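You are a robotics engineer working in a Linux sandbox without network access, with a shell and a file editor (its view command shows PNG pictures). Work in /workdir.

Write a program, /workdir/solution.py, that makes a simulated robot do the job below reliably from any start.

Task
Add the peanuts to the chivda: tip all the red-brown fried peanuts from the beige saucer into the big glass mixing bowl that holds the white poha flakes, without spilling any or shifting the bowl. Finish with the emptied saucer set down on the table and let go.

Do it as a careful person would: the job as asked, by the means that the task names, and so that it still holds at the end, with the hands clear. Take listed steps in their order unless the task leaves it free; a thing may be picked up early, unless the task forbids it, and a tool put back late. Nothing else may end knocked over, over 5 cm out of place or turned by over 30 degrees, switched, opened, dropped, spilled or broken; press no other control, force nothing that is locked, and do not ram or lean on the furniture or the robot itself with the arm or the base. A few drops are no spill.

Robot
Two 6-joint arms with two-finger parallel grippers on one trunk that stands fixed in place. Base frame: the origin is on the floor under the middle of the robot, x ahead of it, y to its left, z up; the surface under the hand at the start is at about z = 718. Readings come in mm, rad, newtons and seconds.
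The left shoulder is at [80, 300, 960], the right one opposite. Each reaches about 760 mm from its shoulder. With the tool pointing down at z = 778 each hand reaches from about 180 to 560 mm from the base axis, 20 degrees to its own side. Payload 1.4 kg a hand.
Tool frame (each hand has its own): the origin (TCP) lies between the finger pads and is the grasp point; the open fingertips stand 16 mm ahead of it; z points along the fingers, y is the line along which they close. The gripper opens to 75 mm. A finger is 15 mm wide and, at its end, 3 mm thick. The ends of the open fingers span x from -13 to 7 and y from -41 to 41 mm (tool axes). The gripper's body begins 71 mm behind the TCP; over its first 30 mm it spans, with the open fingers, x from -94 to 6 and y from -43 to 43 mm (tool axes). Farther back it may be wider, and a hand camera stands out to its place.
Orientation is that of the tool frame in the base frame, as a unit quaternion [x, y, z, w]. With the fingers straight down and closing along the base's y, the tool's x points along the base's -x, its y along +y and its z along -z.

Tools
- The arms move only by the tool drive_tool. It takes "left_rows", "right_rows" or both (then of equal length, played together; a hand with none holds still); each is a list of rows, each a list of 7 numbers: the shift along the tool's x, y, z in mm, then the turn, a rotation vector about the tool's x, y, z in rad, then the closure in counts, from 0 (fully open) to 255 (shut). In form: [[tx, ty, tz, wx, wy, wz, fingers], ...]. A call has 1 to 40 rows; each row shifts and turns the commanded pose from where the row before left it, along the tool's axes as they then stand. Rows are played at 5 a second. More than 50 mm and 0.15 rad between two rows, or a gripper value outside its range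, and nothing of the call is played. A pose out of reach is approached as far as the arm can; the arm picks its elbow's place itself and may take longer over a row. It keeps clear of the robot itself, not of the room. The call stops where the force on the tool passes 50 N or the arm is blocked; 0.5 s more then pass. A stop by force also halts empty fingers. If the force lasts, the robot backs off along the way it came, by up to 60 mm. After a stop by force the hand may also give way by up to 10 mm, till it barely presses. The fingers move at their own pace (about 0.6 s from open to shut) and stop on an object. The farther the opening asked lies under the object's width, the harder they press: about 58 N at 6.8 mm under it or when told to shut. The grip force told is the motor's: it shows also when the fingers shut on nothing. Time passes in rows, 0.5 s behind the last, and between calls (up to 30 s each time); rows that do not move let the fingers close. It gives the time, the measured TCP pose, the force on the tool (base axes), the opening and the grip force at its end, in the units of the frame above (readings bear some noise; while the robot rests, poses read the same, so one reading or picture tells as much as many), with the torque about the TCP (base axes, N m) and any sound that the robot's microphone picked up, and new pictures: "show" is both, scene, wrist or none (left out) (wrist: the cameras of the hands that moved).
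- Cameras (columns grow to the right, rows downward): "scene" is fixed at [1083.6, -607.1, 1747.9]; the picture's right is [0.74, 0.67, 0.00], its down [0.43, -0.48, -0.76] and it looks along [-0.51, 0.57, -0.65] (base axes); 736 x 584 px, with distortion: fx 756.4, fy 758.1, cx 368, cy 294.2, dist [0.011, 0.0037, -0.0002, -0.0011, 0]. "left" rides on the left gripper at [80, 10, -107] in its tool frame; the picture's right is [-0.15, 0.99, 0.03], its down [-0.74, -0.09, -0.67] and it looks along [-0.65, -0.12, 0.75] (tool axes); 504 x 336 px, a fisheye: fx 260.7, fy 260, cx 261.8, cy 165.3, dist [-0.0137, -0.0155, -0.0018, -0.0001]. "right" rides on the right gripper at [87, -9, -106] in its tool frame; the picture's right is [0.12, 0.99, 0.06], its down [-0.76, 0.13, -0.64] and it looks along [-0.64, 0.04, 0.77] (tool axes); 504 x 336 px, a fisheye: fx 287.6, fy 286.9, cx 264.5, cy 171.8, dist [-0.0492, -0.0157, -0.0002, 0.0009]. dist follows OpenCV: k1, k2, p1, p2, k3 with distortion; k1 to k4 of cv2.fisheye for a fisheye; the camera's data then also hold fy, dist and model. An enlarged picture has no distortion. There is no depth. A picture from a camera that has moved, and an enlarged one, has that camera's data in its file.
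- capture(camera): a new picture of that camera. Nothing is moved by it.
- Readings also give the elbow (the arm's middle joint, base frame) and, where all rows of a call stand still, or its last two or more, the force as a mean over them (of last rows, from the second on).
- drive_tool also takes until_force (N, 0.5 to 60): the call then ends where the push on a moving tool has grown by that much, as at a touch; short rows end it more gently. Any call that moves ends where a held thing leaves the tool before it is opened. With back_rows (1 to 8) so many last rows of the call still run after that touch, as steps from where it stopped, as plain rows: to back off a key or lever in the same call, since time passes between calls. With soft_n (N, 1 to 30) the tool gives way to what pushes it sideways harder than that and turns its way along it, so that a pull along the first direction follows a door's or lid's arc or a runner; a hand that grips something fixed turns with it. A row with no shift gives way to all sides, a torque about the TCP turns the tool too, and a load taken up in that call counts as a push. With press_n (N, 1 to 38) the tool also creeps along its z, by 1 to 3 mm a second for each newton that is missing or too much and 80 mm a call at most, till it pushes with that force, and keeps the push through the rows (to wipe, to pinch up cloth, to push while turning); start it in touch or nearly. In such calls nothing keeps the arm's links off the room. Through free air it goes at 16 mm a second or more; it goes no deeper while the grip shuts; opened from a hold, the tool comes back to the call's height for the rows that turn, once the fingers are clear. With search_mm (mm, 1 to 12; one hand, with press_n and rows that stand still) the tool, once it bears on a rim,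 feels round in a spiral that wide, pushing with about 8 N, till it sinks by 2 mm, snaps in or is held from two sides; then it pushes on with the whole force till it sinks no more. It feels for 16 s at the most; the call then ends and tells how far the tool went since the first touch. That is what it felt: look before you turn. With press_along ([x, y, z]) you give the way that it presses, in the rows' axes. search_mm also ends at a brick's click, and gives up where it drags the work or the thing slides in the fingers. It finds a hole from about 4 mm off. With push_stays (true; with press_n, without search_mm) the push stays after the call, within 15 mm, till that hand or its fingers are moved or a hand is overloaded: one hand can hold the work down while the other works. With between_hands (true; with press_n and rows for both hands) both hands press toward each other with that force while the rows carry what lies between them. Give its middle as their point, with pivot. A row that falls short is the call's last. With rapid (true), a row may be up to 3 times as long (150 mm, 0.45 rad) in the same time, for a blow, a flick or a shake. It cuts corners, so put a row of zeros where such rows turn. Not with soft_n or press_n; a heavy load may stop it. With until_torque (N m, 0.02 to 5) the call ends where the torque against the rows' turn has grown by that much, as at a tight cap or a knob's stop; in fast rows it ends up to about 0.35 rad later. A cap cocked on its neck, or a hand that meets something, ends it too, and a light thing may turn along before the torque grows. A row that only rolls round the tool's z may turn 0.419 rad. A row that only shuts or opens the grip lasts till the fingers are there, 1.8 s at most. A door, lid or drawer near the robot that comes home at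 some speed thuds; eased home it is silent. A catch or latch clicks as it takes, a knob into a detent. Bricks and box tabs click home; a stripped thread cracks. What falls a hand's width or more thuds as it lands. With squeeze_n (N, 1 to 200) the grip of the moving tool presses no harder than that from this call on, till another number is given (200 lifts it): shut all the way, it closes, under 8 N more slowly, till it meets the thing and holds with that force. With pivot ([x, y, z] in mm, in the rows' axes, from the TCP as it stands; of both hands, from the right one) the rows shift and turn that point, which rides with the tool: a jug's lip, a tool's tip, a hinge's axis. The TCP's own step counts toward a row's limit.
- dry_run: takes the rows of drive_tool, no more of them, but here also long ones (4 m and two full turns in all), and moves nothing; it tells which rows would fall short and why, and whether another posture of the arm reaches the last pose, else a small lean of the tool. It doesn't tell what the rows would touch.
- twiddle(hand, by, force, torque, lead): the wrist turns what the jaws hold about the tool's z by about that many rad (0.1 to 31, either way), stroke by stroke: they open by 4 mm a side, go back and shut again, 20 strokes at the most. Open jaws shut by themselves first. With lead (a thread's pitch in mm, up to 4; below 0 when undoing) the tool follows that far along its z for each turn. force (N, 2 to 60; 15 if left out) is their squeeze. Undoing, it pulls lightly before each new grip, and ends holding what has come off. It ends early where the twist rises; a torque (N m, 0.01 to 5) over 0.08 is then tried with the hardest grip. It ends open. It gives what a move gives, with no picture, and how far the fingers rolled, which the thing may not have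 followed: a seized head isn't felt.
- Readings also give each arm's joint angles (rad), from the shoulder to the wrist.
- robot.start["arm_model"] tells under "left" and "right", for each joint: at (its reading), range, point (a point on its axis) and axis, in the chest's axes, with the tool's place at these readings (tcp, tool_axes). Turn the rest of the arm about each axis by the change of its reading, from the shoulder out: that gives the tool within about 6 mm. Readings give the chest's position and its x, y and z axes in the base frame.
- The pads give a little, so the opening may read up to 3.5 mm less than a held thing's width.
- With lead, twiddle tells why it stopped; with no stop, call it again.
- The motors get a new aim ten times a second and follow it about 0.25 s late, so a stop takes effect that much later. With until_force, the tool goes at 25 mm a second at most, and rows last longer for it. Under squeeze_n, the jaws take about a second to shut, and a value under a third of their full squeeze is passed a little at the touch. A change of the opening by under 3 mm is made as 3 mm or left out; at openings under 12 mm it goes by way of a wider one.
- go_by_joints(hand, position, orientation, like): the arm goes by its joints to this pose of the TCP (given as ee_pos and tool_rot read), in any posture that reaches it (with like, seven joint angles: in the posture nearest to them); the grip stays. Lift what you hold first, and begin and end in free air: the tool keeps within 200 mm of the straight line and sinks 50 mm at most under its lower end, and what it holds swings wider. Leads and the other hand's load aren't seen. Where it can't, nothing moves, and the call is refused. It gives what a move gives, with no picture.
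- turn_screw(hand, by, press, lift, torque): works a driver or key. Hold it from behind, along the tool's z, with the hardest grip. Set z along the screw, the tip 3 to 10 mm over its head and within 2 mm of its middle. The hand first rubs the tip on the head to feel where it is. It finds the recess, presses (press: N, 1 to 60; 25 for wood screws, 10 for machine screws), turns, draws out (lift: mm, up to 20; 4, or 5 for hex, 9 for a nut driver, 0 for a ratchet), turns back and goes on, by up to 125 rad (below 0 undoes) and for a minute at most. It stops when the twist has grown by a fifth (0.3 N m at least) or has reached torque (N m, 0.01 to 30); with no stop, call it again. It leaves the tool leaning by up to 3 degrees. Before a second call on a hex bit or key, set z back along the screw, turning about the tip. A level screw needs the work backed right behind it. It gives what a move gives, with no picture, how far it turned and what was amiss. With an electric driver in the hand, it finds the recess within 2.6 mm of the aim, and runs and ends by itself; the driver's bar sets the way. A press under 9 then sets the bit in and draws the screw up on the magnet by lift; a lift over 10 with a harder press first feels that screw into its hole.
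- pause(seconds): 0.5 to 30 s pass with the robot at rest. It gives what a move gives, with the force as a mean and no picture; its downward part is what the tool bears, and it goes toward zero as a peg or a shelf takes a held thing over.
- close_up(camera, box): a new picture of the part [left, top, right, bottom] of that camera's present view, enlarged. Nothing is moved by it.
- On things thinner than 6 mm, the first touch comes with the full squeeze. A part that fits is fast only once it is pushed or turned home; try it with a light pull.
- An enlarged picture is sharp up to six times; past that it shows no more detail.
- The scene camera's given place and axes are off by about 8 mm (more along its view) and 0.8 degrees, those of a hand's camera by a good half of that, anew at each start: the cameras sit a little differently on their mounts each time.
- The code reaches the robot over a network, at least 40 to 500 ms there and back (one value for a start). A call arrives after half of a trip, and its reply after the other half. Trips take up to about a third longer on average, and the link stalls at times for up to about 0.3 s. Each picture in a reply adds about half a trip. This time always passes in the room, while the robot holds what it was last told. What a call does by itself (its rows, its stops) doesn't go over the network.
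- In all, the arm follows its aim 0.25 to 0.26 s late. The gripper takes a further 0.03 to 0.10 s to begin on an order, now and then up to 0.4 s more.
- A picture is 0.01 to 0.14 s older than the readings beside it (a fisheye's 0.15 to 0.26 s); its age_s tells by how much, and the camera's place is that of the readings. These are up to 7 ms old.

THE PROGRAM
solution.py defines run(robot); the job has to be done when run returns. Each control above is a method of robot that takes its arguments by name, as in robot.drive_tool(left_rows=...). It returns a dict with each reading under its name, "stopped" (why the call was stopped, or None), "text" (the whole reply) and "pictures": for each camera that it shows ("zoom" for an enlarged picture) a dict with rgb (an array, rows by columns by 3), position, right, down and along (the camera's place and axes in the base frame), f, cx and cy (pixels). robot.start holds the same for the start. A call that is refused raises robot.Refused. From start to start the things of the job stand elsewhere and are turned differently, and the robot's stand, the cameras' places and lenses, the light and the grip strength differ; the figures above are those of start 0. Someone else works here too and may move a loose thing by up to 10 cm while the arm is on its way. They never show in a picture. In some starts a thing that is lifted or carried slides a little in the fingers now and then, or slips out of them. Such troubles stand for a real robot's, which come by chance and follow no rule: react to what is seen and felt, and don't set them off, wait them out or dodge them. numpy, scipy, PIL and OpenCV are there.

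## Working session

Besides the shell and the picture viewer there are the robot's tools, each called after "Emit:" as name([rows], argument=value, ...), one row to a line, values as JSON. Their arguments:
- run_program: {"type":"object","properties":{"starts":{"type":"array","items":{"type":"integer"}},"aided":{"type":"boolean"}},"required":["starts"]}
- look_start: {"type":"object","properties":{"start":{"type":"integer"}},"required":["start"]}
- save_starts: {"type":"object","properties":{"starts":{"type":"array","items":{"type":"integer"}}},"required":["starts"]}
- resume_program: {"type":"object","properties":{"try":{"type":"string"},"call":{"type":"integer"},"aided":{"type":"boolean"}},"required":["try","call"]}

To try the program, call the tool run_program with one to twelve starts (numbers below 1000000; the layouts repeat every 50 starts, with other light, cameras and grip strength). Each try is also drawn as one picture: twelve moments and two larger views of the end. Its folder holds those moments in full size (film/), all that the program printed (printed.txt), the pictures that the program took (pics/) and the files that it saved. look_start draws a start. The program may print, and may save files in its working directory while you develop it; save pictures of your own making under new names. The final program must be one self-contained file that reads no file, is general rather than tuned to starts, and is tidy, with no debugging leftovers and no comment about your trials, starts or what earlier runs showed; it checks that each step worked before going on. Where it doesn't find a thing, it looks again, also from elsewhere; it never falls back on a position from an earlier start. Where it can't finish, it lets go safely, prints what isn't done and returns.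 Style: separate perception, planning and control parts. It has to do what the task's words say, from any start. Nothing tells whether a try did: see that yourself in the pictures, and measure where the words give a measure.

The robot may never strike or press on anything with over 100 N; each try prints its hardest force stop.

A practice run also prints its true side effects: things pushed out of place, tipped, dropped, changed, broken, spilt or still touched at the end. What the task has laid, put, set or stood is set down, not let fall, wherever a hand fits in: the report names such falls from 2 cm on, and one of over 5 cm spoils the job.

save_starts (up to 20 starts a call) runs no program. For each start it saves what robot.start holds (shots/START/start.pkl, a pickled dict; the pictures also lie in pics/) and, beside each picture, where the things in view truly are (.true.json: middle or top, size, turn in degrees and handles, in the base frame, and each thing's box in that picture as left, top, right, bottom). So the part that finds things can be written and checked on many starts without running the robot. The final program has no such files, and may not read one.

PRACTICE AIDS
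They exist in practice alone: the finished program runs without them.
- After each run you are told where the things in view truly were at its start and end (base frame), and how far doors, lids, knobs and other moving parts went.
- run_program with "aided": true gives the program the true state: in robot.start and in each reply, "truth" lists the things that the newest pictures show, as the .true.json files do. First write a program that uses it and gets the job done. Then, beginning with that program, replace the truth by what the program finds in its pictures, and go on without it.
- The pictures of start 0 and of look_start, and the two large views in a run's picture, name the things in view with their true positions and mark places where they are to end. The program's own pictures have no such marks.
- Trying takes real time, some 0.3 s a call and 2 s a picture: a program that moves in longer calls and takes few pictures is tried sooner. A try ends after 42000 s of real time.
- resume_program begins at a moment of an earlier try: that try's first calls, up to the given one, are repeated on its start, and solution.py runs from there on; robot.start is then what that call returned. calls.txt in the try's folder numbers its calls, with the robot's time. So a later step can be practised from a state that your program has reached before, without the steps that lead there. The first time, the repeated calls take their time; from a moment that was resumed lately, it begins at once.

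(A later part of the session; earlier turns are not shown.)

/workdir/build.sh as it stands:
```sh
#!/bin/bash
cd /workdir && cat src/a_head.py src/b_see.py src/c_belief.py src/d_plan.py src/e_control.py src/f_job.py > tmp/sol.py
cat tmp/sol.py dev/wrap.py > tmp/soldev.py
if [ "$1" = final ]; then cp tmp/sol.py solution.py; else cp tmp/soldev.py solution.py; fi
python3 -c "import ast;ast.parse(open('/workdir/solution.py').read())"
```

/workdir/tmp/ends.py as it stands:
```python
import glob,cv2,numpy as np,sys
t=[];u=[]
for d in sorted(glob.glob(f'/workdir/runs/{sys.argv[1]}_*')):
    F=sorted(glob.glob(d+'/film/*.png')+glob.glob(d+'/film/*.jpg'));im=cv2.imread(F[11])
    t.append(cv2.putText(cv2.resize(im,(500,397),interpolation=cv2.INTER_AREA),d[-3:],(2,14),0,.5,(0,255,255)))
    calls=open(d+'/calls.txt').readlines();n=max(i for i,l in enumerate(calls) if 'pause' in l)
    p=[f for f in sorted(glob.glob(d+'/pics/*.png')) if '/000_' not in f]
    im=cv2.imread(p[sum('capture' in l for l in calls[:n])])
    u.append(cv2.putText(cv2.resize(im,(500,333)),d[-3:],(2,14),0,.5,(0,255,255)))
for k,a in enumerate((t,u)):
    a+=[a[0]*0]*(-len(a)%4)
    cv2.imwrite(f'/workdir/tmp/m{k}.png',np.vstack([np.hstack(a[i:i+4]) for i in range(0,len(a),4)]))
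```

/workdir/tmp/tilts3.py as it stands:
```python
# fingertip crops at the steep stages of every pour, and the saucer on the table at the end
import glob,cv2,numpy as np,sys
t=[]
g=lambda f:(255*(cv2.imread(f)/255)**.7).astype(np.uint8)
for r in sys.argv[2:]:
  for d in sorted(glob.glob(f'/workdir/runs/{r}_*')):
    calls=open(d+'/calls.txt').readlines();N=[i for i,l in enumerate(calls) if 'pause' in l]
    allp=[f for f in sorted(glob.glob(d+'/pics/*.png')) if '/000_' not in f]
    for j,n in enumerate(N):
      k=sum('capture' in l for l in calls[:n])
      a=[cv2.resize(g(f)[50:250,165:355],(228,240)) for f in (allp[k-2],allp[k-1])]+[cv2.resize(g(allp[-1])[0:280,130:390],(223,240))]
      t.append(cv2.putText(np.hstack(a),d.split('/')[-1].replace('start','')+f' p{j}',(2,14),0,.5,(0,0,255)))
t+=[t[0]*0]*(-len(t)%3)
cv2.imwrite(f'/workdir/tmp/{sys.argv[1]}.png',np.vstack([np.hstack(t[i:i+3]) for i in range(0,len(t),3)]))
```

Emit:
run_program(starts=[388,391,393,382,372,348,330,237], aided=true)

```text
start 388: the program ran to its end; ended at 106 s after 68 calls; force stops 0; side effects: none; picture: runs/110_start388/film.png
truly, at the start (base frame, mm): saucer of fried peanuts middle [380.0, -249.0, 783.0], turned -72.0 degrees; glass mixing bowl middle [702.0, 71.0, 835.0], turned -3.0 degrees; spoon middle [576.0, -320.0, 778.0], turned -19.0 degrees; saucer of chana dal middle [604.0, 357.0, 780.0], turned -57.0 degrees; teaspoon middle [569.0, -401.0, 776.0], turned -3.0 degrees; steel snack bowl middle [559.0, 516.0, 790.0], turned -70.0 degrees; flowered plate middle [650.0, -189.0, 781.0], turned -64.0 degrees; napkin middle [593.0, -551.0, 771.0], its own corners [[499.0, -449.0, 770.0], [499.0, -455.0, 771.0], [506.0, -454.0, 772.0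], [510.0, -451.0, 773.0]], 26% lying open; kitchen scale tare button middle [547.0, 625.0, 787.0], slid to -0.0 (shut 0.0, open 2.0); steel snack bowl middle [715.0, 495.0, 790.0], turned -86.0 degrees; round wooden board middle [706.0, 73.0, 782.0], turned -92.0 degrees; salt cup middle [779.0, -400.0, 780.0], turned -143.0 degrees; openwork place mat middle [727.0, 75.0, 770.0], turned -92.0 degrees; artificial spider plant middle [804.0, -133.0, 864.0], turned -92.0 degrees; chilli cup middle [817.0, -265.0, 780.0], turned -63.0 degrees; artificial fir tree middle [829.0, 222.0, 852.0], turned -92.0 degrees
truly, at the end (base frame, mm): saucer of fried peanuts middle [696.0, 86.0, 829.0], turned -11.0 degrees; glass mixing bowl middle [684.0, 89.0, 835.0], turned 15.0 degrees; saucer of chana dal middle [604.0, 357.0, 780.0], turned -57.0 degrees; steel snack bowl middle [559.0, 516.0, 790.0], turned -70.0 degrees
truly, parts that move: kitchen scale tare button slides from 0 (shut) to 2 (open) mm: -0 at the start, -0 to -0 on the way, -0 at the end
                                                                                                                                                                                                                                                                                                                                                                                                                                                                                                                                                                                                                                                                                                                                                                                                                                                                                                                                                                                                                                                                                                                                                                                                                                                                                                                                                                           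                                                                                                                                                                                                                                                                                                                                                                                                                                                                                                                                                                                                                                                                                                                                                                                                                                                                                                                                                                                                                                                                                                                                                                                                               end 105.7

start 391: the program ran to its end; ended at 301 s after 142 calls; force stops 0; side effects: spilled 6 ml or g; spilled 6 ml, and the words allow no drop; something was spilt; picture: runs/110_start391/film.png
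truly, at the start (base frame, mm): saucer of fried peanuts middle [447.0, 45.0, 737.0], turned 13.0 degrees; glass mixing bowl middle [709.0, 195.0, 787.0], turned -2.0 degrees; saucer of chana dal middle [499.0, 480.0, 734.0], turned -46.0 degrees; napkin middle [649.0, -401.0, 725.0], its own corners [[545.0, -315.0, 724.0], [545.0, -321.0, 725.0], [552.0, -318.0, 726.0], [555.0, -315.0, 728.0]], 26% lying open; teaspoon middle [652.0, -275.0, 730.0], turned 0.0 degrees; round wooden board middle [678.0, 217.0, 735.0], turned -85.0 degrees; openwork place mat middle [698.0, 221.0, 724.0], turned -85.0 degrees; steel snack bowl middle [501.0, 620.0, 743.0], turned -66.0 degrees; spoon middle [680.0, -176.0, 732.0], turned 17.0 degrees; flowered plate middle [657.0, -44.0, 735.0], turned -57.0 degrees; salt cup middle [766.0, -228.0, 734.0], turned -106.0 degrees; artificial fir tree middle [778.0, 376.0, 805.0], turned -85.0 degrees; turmeric cup middle [792.0, -356.0, 734.0], turned -134.0 degrees; steel snack bowl middle [639.0, 627.0, 743.0], turned -83.0 degrees
truly, at the end (base frame, mm): saucer of fried peanuts middle [444.0, 62.0, 737.0], turned 25.0 degrees; glass mixing bowl middle [709.0, 195.0, 787.0], turned -2.0 degrees; saucer of chana dal middle [499.0, 480.0, 734.0], turned -46.0 degrees
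                                                                                                                                                                                                                                                                                                                                                                                                                                                                                                                                                                                                                                                                                                                                                                                                                                                                                                                                                                                                                                                                                                                                                                                                                                                                                                                                                                                                                                                                                                                                                                                                                                                                                                                                                                                                                                                                                                                                                                                                                                                                                                                                                                                                                                                                                                                                                                                                                                                                                                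                                                                                          end 300.7

start 393: the program ran to its end; ended at 148 s after 71 calls; force stops 0; side effects: spilled 2 ml, and the words allow no drop; something was spilt; picture: runs/110_start393/film.png
truly, at the start (base frame, mm): saucer of fried peanuts middle [334.0, -208.0, 804.0], turned -117.0 degrees; glass mixing bowl middle [714.0, 28.0, 858.0], turned -86.0 degrees; saucer of chana dal middle [568.0, 360.0, 801.0], turned -76.0 degrees; spoon middle [592.0, -393.0, 798.0], turned 0.0 degrees; teaspoon middle [578.0, -446.0, 797.0], turned -14.0 degrees; steel snack bowl middle [548.0, 511.0, 811.0], turned -65.0 degrees; flowered plate middle [652.0, -223.0, 802.0], turned -64.0 degrees; salt cup middle [729.0, -433.0, 801.0], turned -38.0 degrees; napkin middle [596.0, -608.0, 791.0], its own corners [[495.0, -501.0, 790.0], [495.0, -508.0, 791.0], [503.0, -506.0, 792.0], [506.0, -503.0, 794.0]], 26% lying open; steel snack bowl middle [696.0, 533.0, 811.0], turned -68.0 degrees; kitchen scale tare button middle [555.0, 668.0, 809.0], slid to -0.0 (shut 0.0, open 2.0); round wooden board middle [709.0, 55.0, 802.0], turned -92.0 degrees; artificial spider plant middle [815.0, -163.0, 888.0], turned -92.0 degrees; openwork place mat middle [731.0, 57.0, 790.0], turned -92.0 degrees
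truly, at the end (base frame, mm): saucer of fried peanuts middle [328.0, -198.0, 804.0], turned -123.0 degrees; glass mixing bowl middle [714.0, 28.0, 858.0], turned -86.0 degrees
truly, parts that move: kitchen scale tare button slides from 0 (shut) to 2 (open) mm: -0 at the start, -0 to -0 on the way, -0 at the end
                                                                                                                                                                                                                                                                                                                                                                                                                                                                                                                                                                                                                                                                                                                                                                                                                                                                                                                                                                                                                                                                                                                                                                                                                                                                                                                                                                                                                                                                                                                                                                                                                                                                                                                                                                                                                                                                                                                                                                                                                                                                                                                                                               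                                                                                                                                                                                                                                                                                                                                                                                                                           end 148.1

start 382: the program ran to its end; ended at 228 s after 131 calls; force stops 0; side effects: none; picture: runs/110_start382/film.png
truly, at the start (base frame, mm): saucer of fried peanuts middle [461.0, -287.0, 861.0], turned 148.0 degrees; glass mixing bowl middle [798.0, -175.0, 919.0], turned -77.0 degrees; steel snack bowl middle [637.0, 328.0, 869.0], turned -122.0 degrees; saucer of chana dal middle [689.0, 188.0, 858.0], turned -109.0 degrees; kitchen scale tare button middle [650.0, 498.0, 866.0], slid to -0.0 (shut 0.0, open 2.0); steel snack bowl middle [786.0, 324.0, 869.0], turned -91.0 degrees; kitchen scale middle [748.0, 547.0, 856.0], turned -96.0 degrees; flowered plate middle [711.0, -443.0, 859.0], turned -68.0 degrees; spoon middle [589.0, -588.0, 855.0], turned -23.0 degrees
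truly, at the end (base frame, mm): saucer of fried peanuts middle [475.0, -294.0, 861.0], turned 151.0 degrees; glass mixing bowl middle [798.0, -175.0, 919.0], turned -77.0 degrees; steel snack bowl middle [637.0, 328.0, 869.0], turned -122.0 degrees; saucer of chana dal middle [689.0, 188.0, 858.0], turned -109.0 degrees
truly, parts that move: kitchen scale tare button slides from 0 (shut) to 2 (open) mm: -0 at the start, -0 to -0 on the way, -0 at the end
                                                                                                                                                                                                                                                                                                                                                                                                                                                                                                                                                                                                                                                                                                                                                                                                                                                                                                                                                                                                                                                                                                                                                                                                                                                                                                                                                                                                                                                                                                                                                                                                                                                                                                                                                                                                                                                                                                                                                                                                               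                                                                                                                                                                                                                                                                                                                                                                                                                                                                                                                                                                           end 228.3

start 372: the program ran to its end; ended at 148 s after 66 calls; force stops 0; side effects: none; picture: runs/110_start372/film.png
truly, at the start (base frame, mm): saucer of fried peanuts middle [348.0, -149.0, 760.0], turned 66.0 degrees; glass mixing bowl middle [687.0, 138.0, 810.0], turned 6.0 degrees; saucer of chana dal middle [528.0, 440.0, 757.0], turned -121.0 degrees; teaspoon middle [632.0, -327.0, 753.0], turned 4.0 degrees; spoon middle [621.0, -249.0, 755.0], turned 2.0 degrees; napkin middle [630.0, -449.0, 748.0], its own corners [[530.0, -359.0, 747.0], [530.0, -365.0, 748.0], [537.0, -362.0, 749.0], [540.0, -360.0, 750.0]], 26% lying open; round wooden board middle [683.0, 169.0, 758.0], turned -87.0 degrees; steel snack bowl middle [501.0, 599.0, 767.0], turned -91.0 degrees; flowered plate middle [653.0, -91.0, 757.0], turned -59.0 degrees; openwork place mat middle [703.0, 173.0, 747.0], turned -87.0 degrees; salt cup middle [754.0, -289.0, 757.0], turned -47.0 degrees; steel snack bowl middle [673.0, 554.0, 767.0], turned -94.0 degrees; artificial fir tree middle [790.0, 325.0, 827.0], turned -87.0 degrees; chilli cup middle [790.0, -195.0, 757.0], turned -80.0 degrees; kitchen scale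 tare button middle [512.0, 700.0, 764.0], slid to -0.0 (shut 0.0, open 2.0)
truly, at the end (base frame, mm): saucer of fried peanuts middle [344.0, -147.0, 760.0], turned 58.0 degrees; glass mixing bowl middle [687.0, 138.0, 810.0], turned 6.0 degrees
truly, parts that move: kitchen scale tare button slides from 0 (shut) to 2 (open) mm: -0 at the start, -0 to -0 on the way, -0 at the end
                                                                                                                                                                                                                                                                                                                                                                                                                                                                                                                                                                                                                                                                                                                                                                                                                                                                                                                                                                                                                                                                                                                                                                                                                                                                                                                                                                                                                                                                                                                                                                                                                                                                                                                                                                                                                                                                                                                                                                                                                                                                                     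                                                                                                                                                                                                                                                                                                                                                                                                                                                                                                     end 147.9

start 348: the program ran to its end; ended at 137 s after 61 calls; force stops 0; side effects: none; picture: runs/110_start348/film.png
truly, at the start (base frame, mm): saucer of fried peanuts middle [354.0, -95.0, 751.0], turned 163.0 degrees; glass mixing bowl middle [721.0, 113.0, 802.0], turned 144.0 degrees; spoon middle [550.0, -283.0, 745.0], turned 16.0 degrees; teaspoon middle [600.0, -360.0, 744.0], turned 4.0 degrees; saucer of chana dal middle [614.0, 422.0, 748.0], turned -91.0 degrees; steel snack bowl middle [536.0, 537.0, 757.0], turned -132.0 degrees; napkin middle [592.0, -492.0, 739.0], its own corners [[496.0, -392.0, 738.0], [496.0, -398.0, 739.0], [503.0, -397.0, 740.0], [507.0, -394.0, 741.0]], 26% lying open; flowered plate middle [642.0, -130.0, 749.0], turned -63.0 degrees; salt cup middle [723.0, -345.0, 748.0], turned -140.0 degrees; round wooden board middle [694.0, 132.0, 749.0], turned -91.0 degrees; openwork place mat middle [714.0, 134.0, 738.0], turned -91.0 degrees; turmeric cup middle [755.0, -422.0, 748.0], turned -51.0 degrees; kitchen scale tare button middle [517.0, 684.0, 756.0], slid to -0.0 (shut 0.0, open 2.0); artificial fir tree middle [814.0, 282.0, 817.0], turned -91.0 degrees; sugar cup middle [806.0, -329.0, 750.0], turned -79.0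 degrees; steel snack bowl middle [682.0, 603.0, 757.0], turned -78.0 degrees
truly, at the end (base frame, mm): saucer of fried peanuts middle [353.0, -88.0, 751.0], turned 162.0 degrees; glass mixing bowl middle [721.0, 113.0, 802.0], turned 144.0 degrees
truly, parts that move: kitchen scale tare button slides from 0 (shut) to 2 (open) mm: -0 at the start, -0 to -0 on the way, -0 at the end
                                                                                                                                                                                                                                                                                                                                                                                                                                                                                                                                                                                                                                                                                                                                                                                                                                                                                                                                                                                                                                                                                                                                                                                                                                                                                                                                                                                                                                                                                                                                                                                                                                                                                                                                                                                                                                                                                                                                                                                                                                                                                  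                                                                                                                                                                                                                                                                                                                                                                                                                                                                                                        end 136.6

start 330: the program ran to its end; ended at 134 s after 63 calls; force stops 0; side effects: none; picture: runs/110_start330/film.png
truly, at the start (base frame, mm): saucer of fried peanuts middle [347.0, -120.0, 729.0], turned -179.0 degrees; glass mixing bowl middle [673.0, 118.0, 779.0], turned -132.0 degrees; teaspoon middle [534.0, -369.0, 723.0], turned -14.0 degrees; saucer of chana dal middle [530.0, 403.0, 726.0], turned -58.0 degrees; spoon middle [570.0, -310.0, 724.0], turned 2.0 degrees; napkin middle [533.0, -500.0, 718.0], its own corners [[443.0, -399.0, 716.0], [442.0, -405.0, 718.0], [449.0, -403.0, 719.0], [453.0, -401.0, 720.0]], 26% lying open; flowered plate middle [594.0, -146.0, 727.0], turned -65.0 degrees; steel snack bowl middle [524.0, 554.0, 736.0], turned -116.0 degrees; salt cup middle [682.0, -370.0, 727.0], turned -118.0 degrees; turmeric cup middle [678.0, -455.0, 727.0], turned -52.0 degrees; round wooden board middle [652.0, 109.0, 728.0], turned -93.0 degrees; steel snack bowl middle [679.0, 500.0, 736.0], turned -40.0 degrees; openwork place mat middle [672.0, 110.0, 717.0], turned -93.0 degrees; kitchen scale tare button middle [507.0, 652.0, 734.0], slid to -0.0 (shut 0.0, open 2.0); artificial fir tree middle [775.0, 252.0, 792.0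], turned -93.0 degrees; artificial spider plant middle [745.0, -95.0, 809.0], turned -93.0 degrees
truly, at the end (base frame, mm): saucer of fried peanuts middle [347.0, -124.0, 729.0], turned -168.0 degrees; glass mixing bowl middle [673.0, 118.0, 779.0], turned -132.0 degrees; saucer of chana dal middle [530.0, 403.0, 726.0], turned -58.0 degrees
truly, parts that move: kitchen scale tare button slides from 0 (shut) to 2 (open) mm: -0 at the start, -0 to -0 on the way, -0 at the end
                                                                                                                                                                                                                                                                                                                                                                                                                                                                                                                                                                                                                                                                                                                                                                                                                                                                                                                                                                                                                                                                                                                                                                                                                                                                                                                                                                                                                                                                                                                                                                                                                                                                                                                                                                                                                                                                                                                                                                                 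                                                                                                                                                                                                                                                                                                                                                                                                                                                                                                                                                                                                         end 133.6

start 237: the program ran to its end; ended at 239 s after 122 calls; force stops 0; side effects: none; picture: runs/110_start237/film.png
truly, at the start (base frame, mm): saucer of fried peanuts middle [405.0, -47.0, 736.0], turned 157.0 degrees; glass mixing bowl middle [715.0, 158.0, 786.0], turned -110.0 degrees; spoon middle [616.0, -249.0, 730.0], turned 15.0 degrees; teaspoon middle [637.0, -304.0, 729.0], turned -2.0 degrees; napkin middle [647.0, -442.0, 724.0], its own corners [[548.0, -349.0, 723.0], [548.0, -355.0, 724.0], [555.0, -353.0, 725.0], [558.0, -350.0, 726.0]], 26% lying open; saucer of chana dal middle [659.0, 473.0, 733.0], turned -70.0 degrees; steel snack bowl middle [540.0, 585.0, 742.0], turned -99.0 degrees; round wooden board middle [713.0, 177.0, 734.0], turned -88.0 degrees; flowered plate middle [677.0, -83.0, 734.0], turned -60.0 degrees; openwork place mat middle [733.0, 180.0, 723.0], turned -88.0 degrees; salt cup middle [803.0, -292.0, 733.0], turned -46.0 degrees; kitchen scale tare button middle [528.0, 695.0, 740.0], slid to -0.0 (shut 0.0, open 2.0); artificial fir tree middle [823.0, 331.0, 799.0], turned -88.0 degrees; steel snack bowl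 middle [685.0, 606.0, 742.0], turned -88.0 degrees; chilli cup middle [794.0, -167.0, 733.0], turned -96.0 degrees
truly, at the end (base frame, mm): saucer of fried peanuts middle [410.0, -71.0, 736.0], turned 132.0 degrees; glass mixing bowl middle [715.0, 158.0, 786.0], turned -110.0 degrees
truly, parts that move: kitchen scale tare button slides from 0 (shut) to 2 (open) mm: -0 at the start, -0 to -0 on the way, -0 at the end
                                                                                                                                                                                                                                                                                                                                                                                                                                                                                                                                                                                                                                                                                                                                                                                                                                                                                                                                                                                                                                                                                                                                                                                                                                                                                                                                                                                                                                                                                                                                                                                                                                                                                                                                                                                                                                                                                                                                                                                                                                           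                                                                                                                                                                                                                                                                                                                                                                                                                                                                                                                                               end 239.3
```

```bash
cd /workdir && for s in 388 391 393 382 372 348 330 237; do echo "== $s"; grep "hold bite\|Setback\|Stopping\|Done\|done\|Trace" runs/110_start$s/printed.txt | sed 's/cx .*op /op /; s/err .*//; s/the commanded.*//' | awk '/hold/{n++; if(n<=5)print; next}{n=0;print}' | cut -c1-120; done
```

```text
== 388
[ 58  76.7] hold bite [11.8  1.2] op 4.9 tilt 4.2 true 4 
[ 61  82.1] hold bite [11.8  1.2] op 4.9 tilt 1.4 true 6 
Setback: the left arm was stopped: stopped in row 40 (left hand): the held thing left the tool; 
Stopping: the saucer lies in or against the bowl
Not done: the peanuts are not all in the bowl.
== 391
[ 24  44.4] hold bite [ 4.6 -0.1] op 4.8 tilt 2.6 true 3 
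[ 27  50.6] hold bite [ 4.6 -0.1] op 4.8 tilt 1.5 true 2 
Setback: the left arm was stopped: stopped in row 17 (left hand): the held thing left the tool; 
[ 65 121.9] hold bite [1.7 0.6] op 4.8 tilt 2.4 true 3 
[ 68 127.9] hold bite [1.7 0.6] op 4.8 tilt 0.3 true 1 
Setback: the left arm was stopped: stopped in row 12 (left hand): the held thing left the tool; 
[104 194.9] hold bite [1.9 0.9] op 4.9 tilt 4.4 true 4 
[107 200.9] hold bite [1.9 0.9] op 4.9 tilt 0.4 true 2 
[109 209.6] hold bite [1.9 0.9] op 4.9 tilt 22.7 true 21 
[111 214.0] hold bite [5.8 0.2] op 4.9 tilt 18.9 true 19 
[113 218.0] hold bite [ 4.8 -0.3] op 4.9 tilt 40.2 true 39 
Done: the saucer was tipped out over the bowl and stands empty on the table.
== 393
[ 30  46.5] hold bite [5.6 1.5] op 4.8 tilt 2.5 true 2 
[ 33  51.7] hold bite [5.6 1.5] op 4.8 tilt 0.3 true 0 
Setback: the left arm was stopped: stopped in row 16 (left hand): the held thing left the tool; 
[ 35  56.3] hold bite [-1.4  1.4] op 3.8 tilt 19.4 true 20 
[ 36  56.3] hold bite [-1.4  1.4] op 3.8 tilt 19.4 true 20 
[ 39  67.0] hold bite [-7.2  0.7] op 3.8 tilt 23.4 true 24 
[ 41  71.2] hold bite [-7.   0.8] op 3.8 tilt 19.9 true 19 
[ 43  74.2] hold bite [-6.9  0.9] op 3.8 tilt 39.9 true 39 
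Done: the saucer was tipped out over the bowl and stands empty on the table.
== 382
[ 44  62.2] hold bite [ 8.2 -0.4] op 5.1 tilt 3.9 true 4 
[ 47  67.4] hold bite [ 8.2 -0.4] op 5.1 tilt 0.6 true 3 
Setback: the right arm was stopped: stopped in row 11 (right hand): the held thing left the tool; 
[ 95 140.2] hold bite [14.8 -0.9] op 4.8 tilt 3.0 true 3 
[ 98 145.3] hold bite [13. -1.] op 4.8 tilt 1.0 true 4 
[100 153.5] hold bite [ 7.5 -0.5] op 4.8 tilt 22.9 true 23 
[102 157.5] hold bite [ 7.4 -0.6] op 4.8 tilt 20.2 true 19 
[104 160.7] hold bite [ 7.4 -0.6] op 4.8 tilt 39.9 true 39 
Done: the saucer was tipped out over the bowl and stands empty on the table.
== 372
[ 28  44.6] hold bite [9.2 1.3] op 4.8 tilt 2.2 true 2 
[ 31  49.9] hold bite [7.7 0.8] op 4.8 tilt 0.4 true 1 
[ 34  61.0] hold bite [10.9  0.2] op 4.3 tilt 21.6 true 22 
[ 36  65.3] hold bite [7.5 0.2] op 4.3 tilt 18.8 true 18 
[ 38  68.8] hold bite [6.2 0.5] op 4.3 tilt 39.2 true 38 
Done: the saucer was tipped out over the bowl and stands empty on the table.
== 348
[ 22  36.9] hold bite [5.2 1.6] op 4.5 tilt 1.9 true 2 
[ 25  42.1] hold bite [1.6 1.8] op 4.3 tilt 1.0 true 2 
[ 28  52.5] hold bite [2.3 2. ] op 4.3 tilt 21.9 true 21 
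[ 30  56.7] hold bite [2.3 2. ] op 4.3 tilt 19.5 true 18 
[ 32  60.0] hold bite [2.4 2.1] op 4.3 tilt 39.9 true 39 
Done: the saucer was tipped out over the bowl and stands empty on the table.
== 330
[ 26  38.3] hold bite [2. 2.] op 4.4 tilt 3.2 true 2 
[ 29  43.4] hold bite [1.3 1.8] op 4.0 tilt 3.0 true 5 
[ 32  53.5] hold bite [-6.3  2.2] op 3.4 tilt 20.9 true 20 
[ 34  57.5] hold bite [-6.2  2.4] op 3.4 tilt 19.6 true 19 
[ 36  60.7] hold bite [-8.4  2.1] op 3.4 tilt 37.8 true 37 
Done: the saucer was tipped out over the bowl and stands empty on the table.
== 237
[ 24  42.0] hold bite [2.9 1.7] op 5.1 tilt 3.4 true 3 
[ 27  47.8] hold bite [2.9 1.7] op 5.1 tilt 3.1 true 4 
Setback: the left arm was stopped: stopped in row 14 (left hand): the held thing left the tool; 
[ 82 135.9] hold bite [4.1 1.1] op 4.4 tilt 2.1 true 2 
[ 85 141.4] hold bite [4.1 1.1] op 4.4 tilt 0.1 true 0 
[ 88 151.9] hold bite [0.5 1.6] op 3.7 tilt 23.4 true 23 
[ 90 156.5] hold bite [0.4 1.5] op 3.7 tilt 19.9 true 20 
[ 93 160.4] hold bite [0.4 1.5] op 3.7 tilt 40.0 true 40 
Done: the saucer was tipped out over the bowl and stands empty on the table.
```

```bash
cd /workdir && ./build.sh final && cmp solution.py runs/109_start384/solution.py && echo same && python3 tmp/tilts3.py m2 109 && python3 tmp/ends.py 109
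```

```text
same
```

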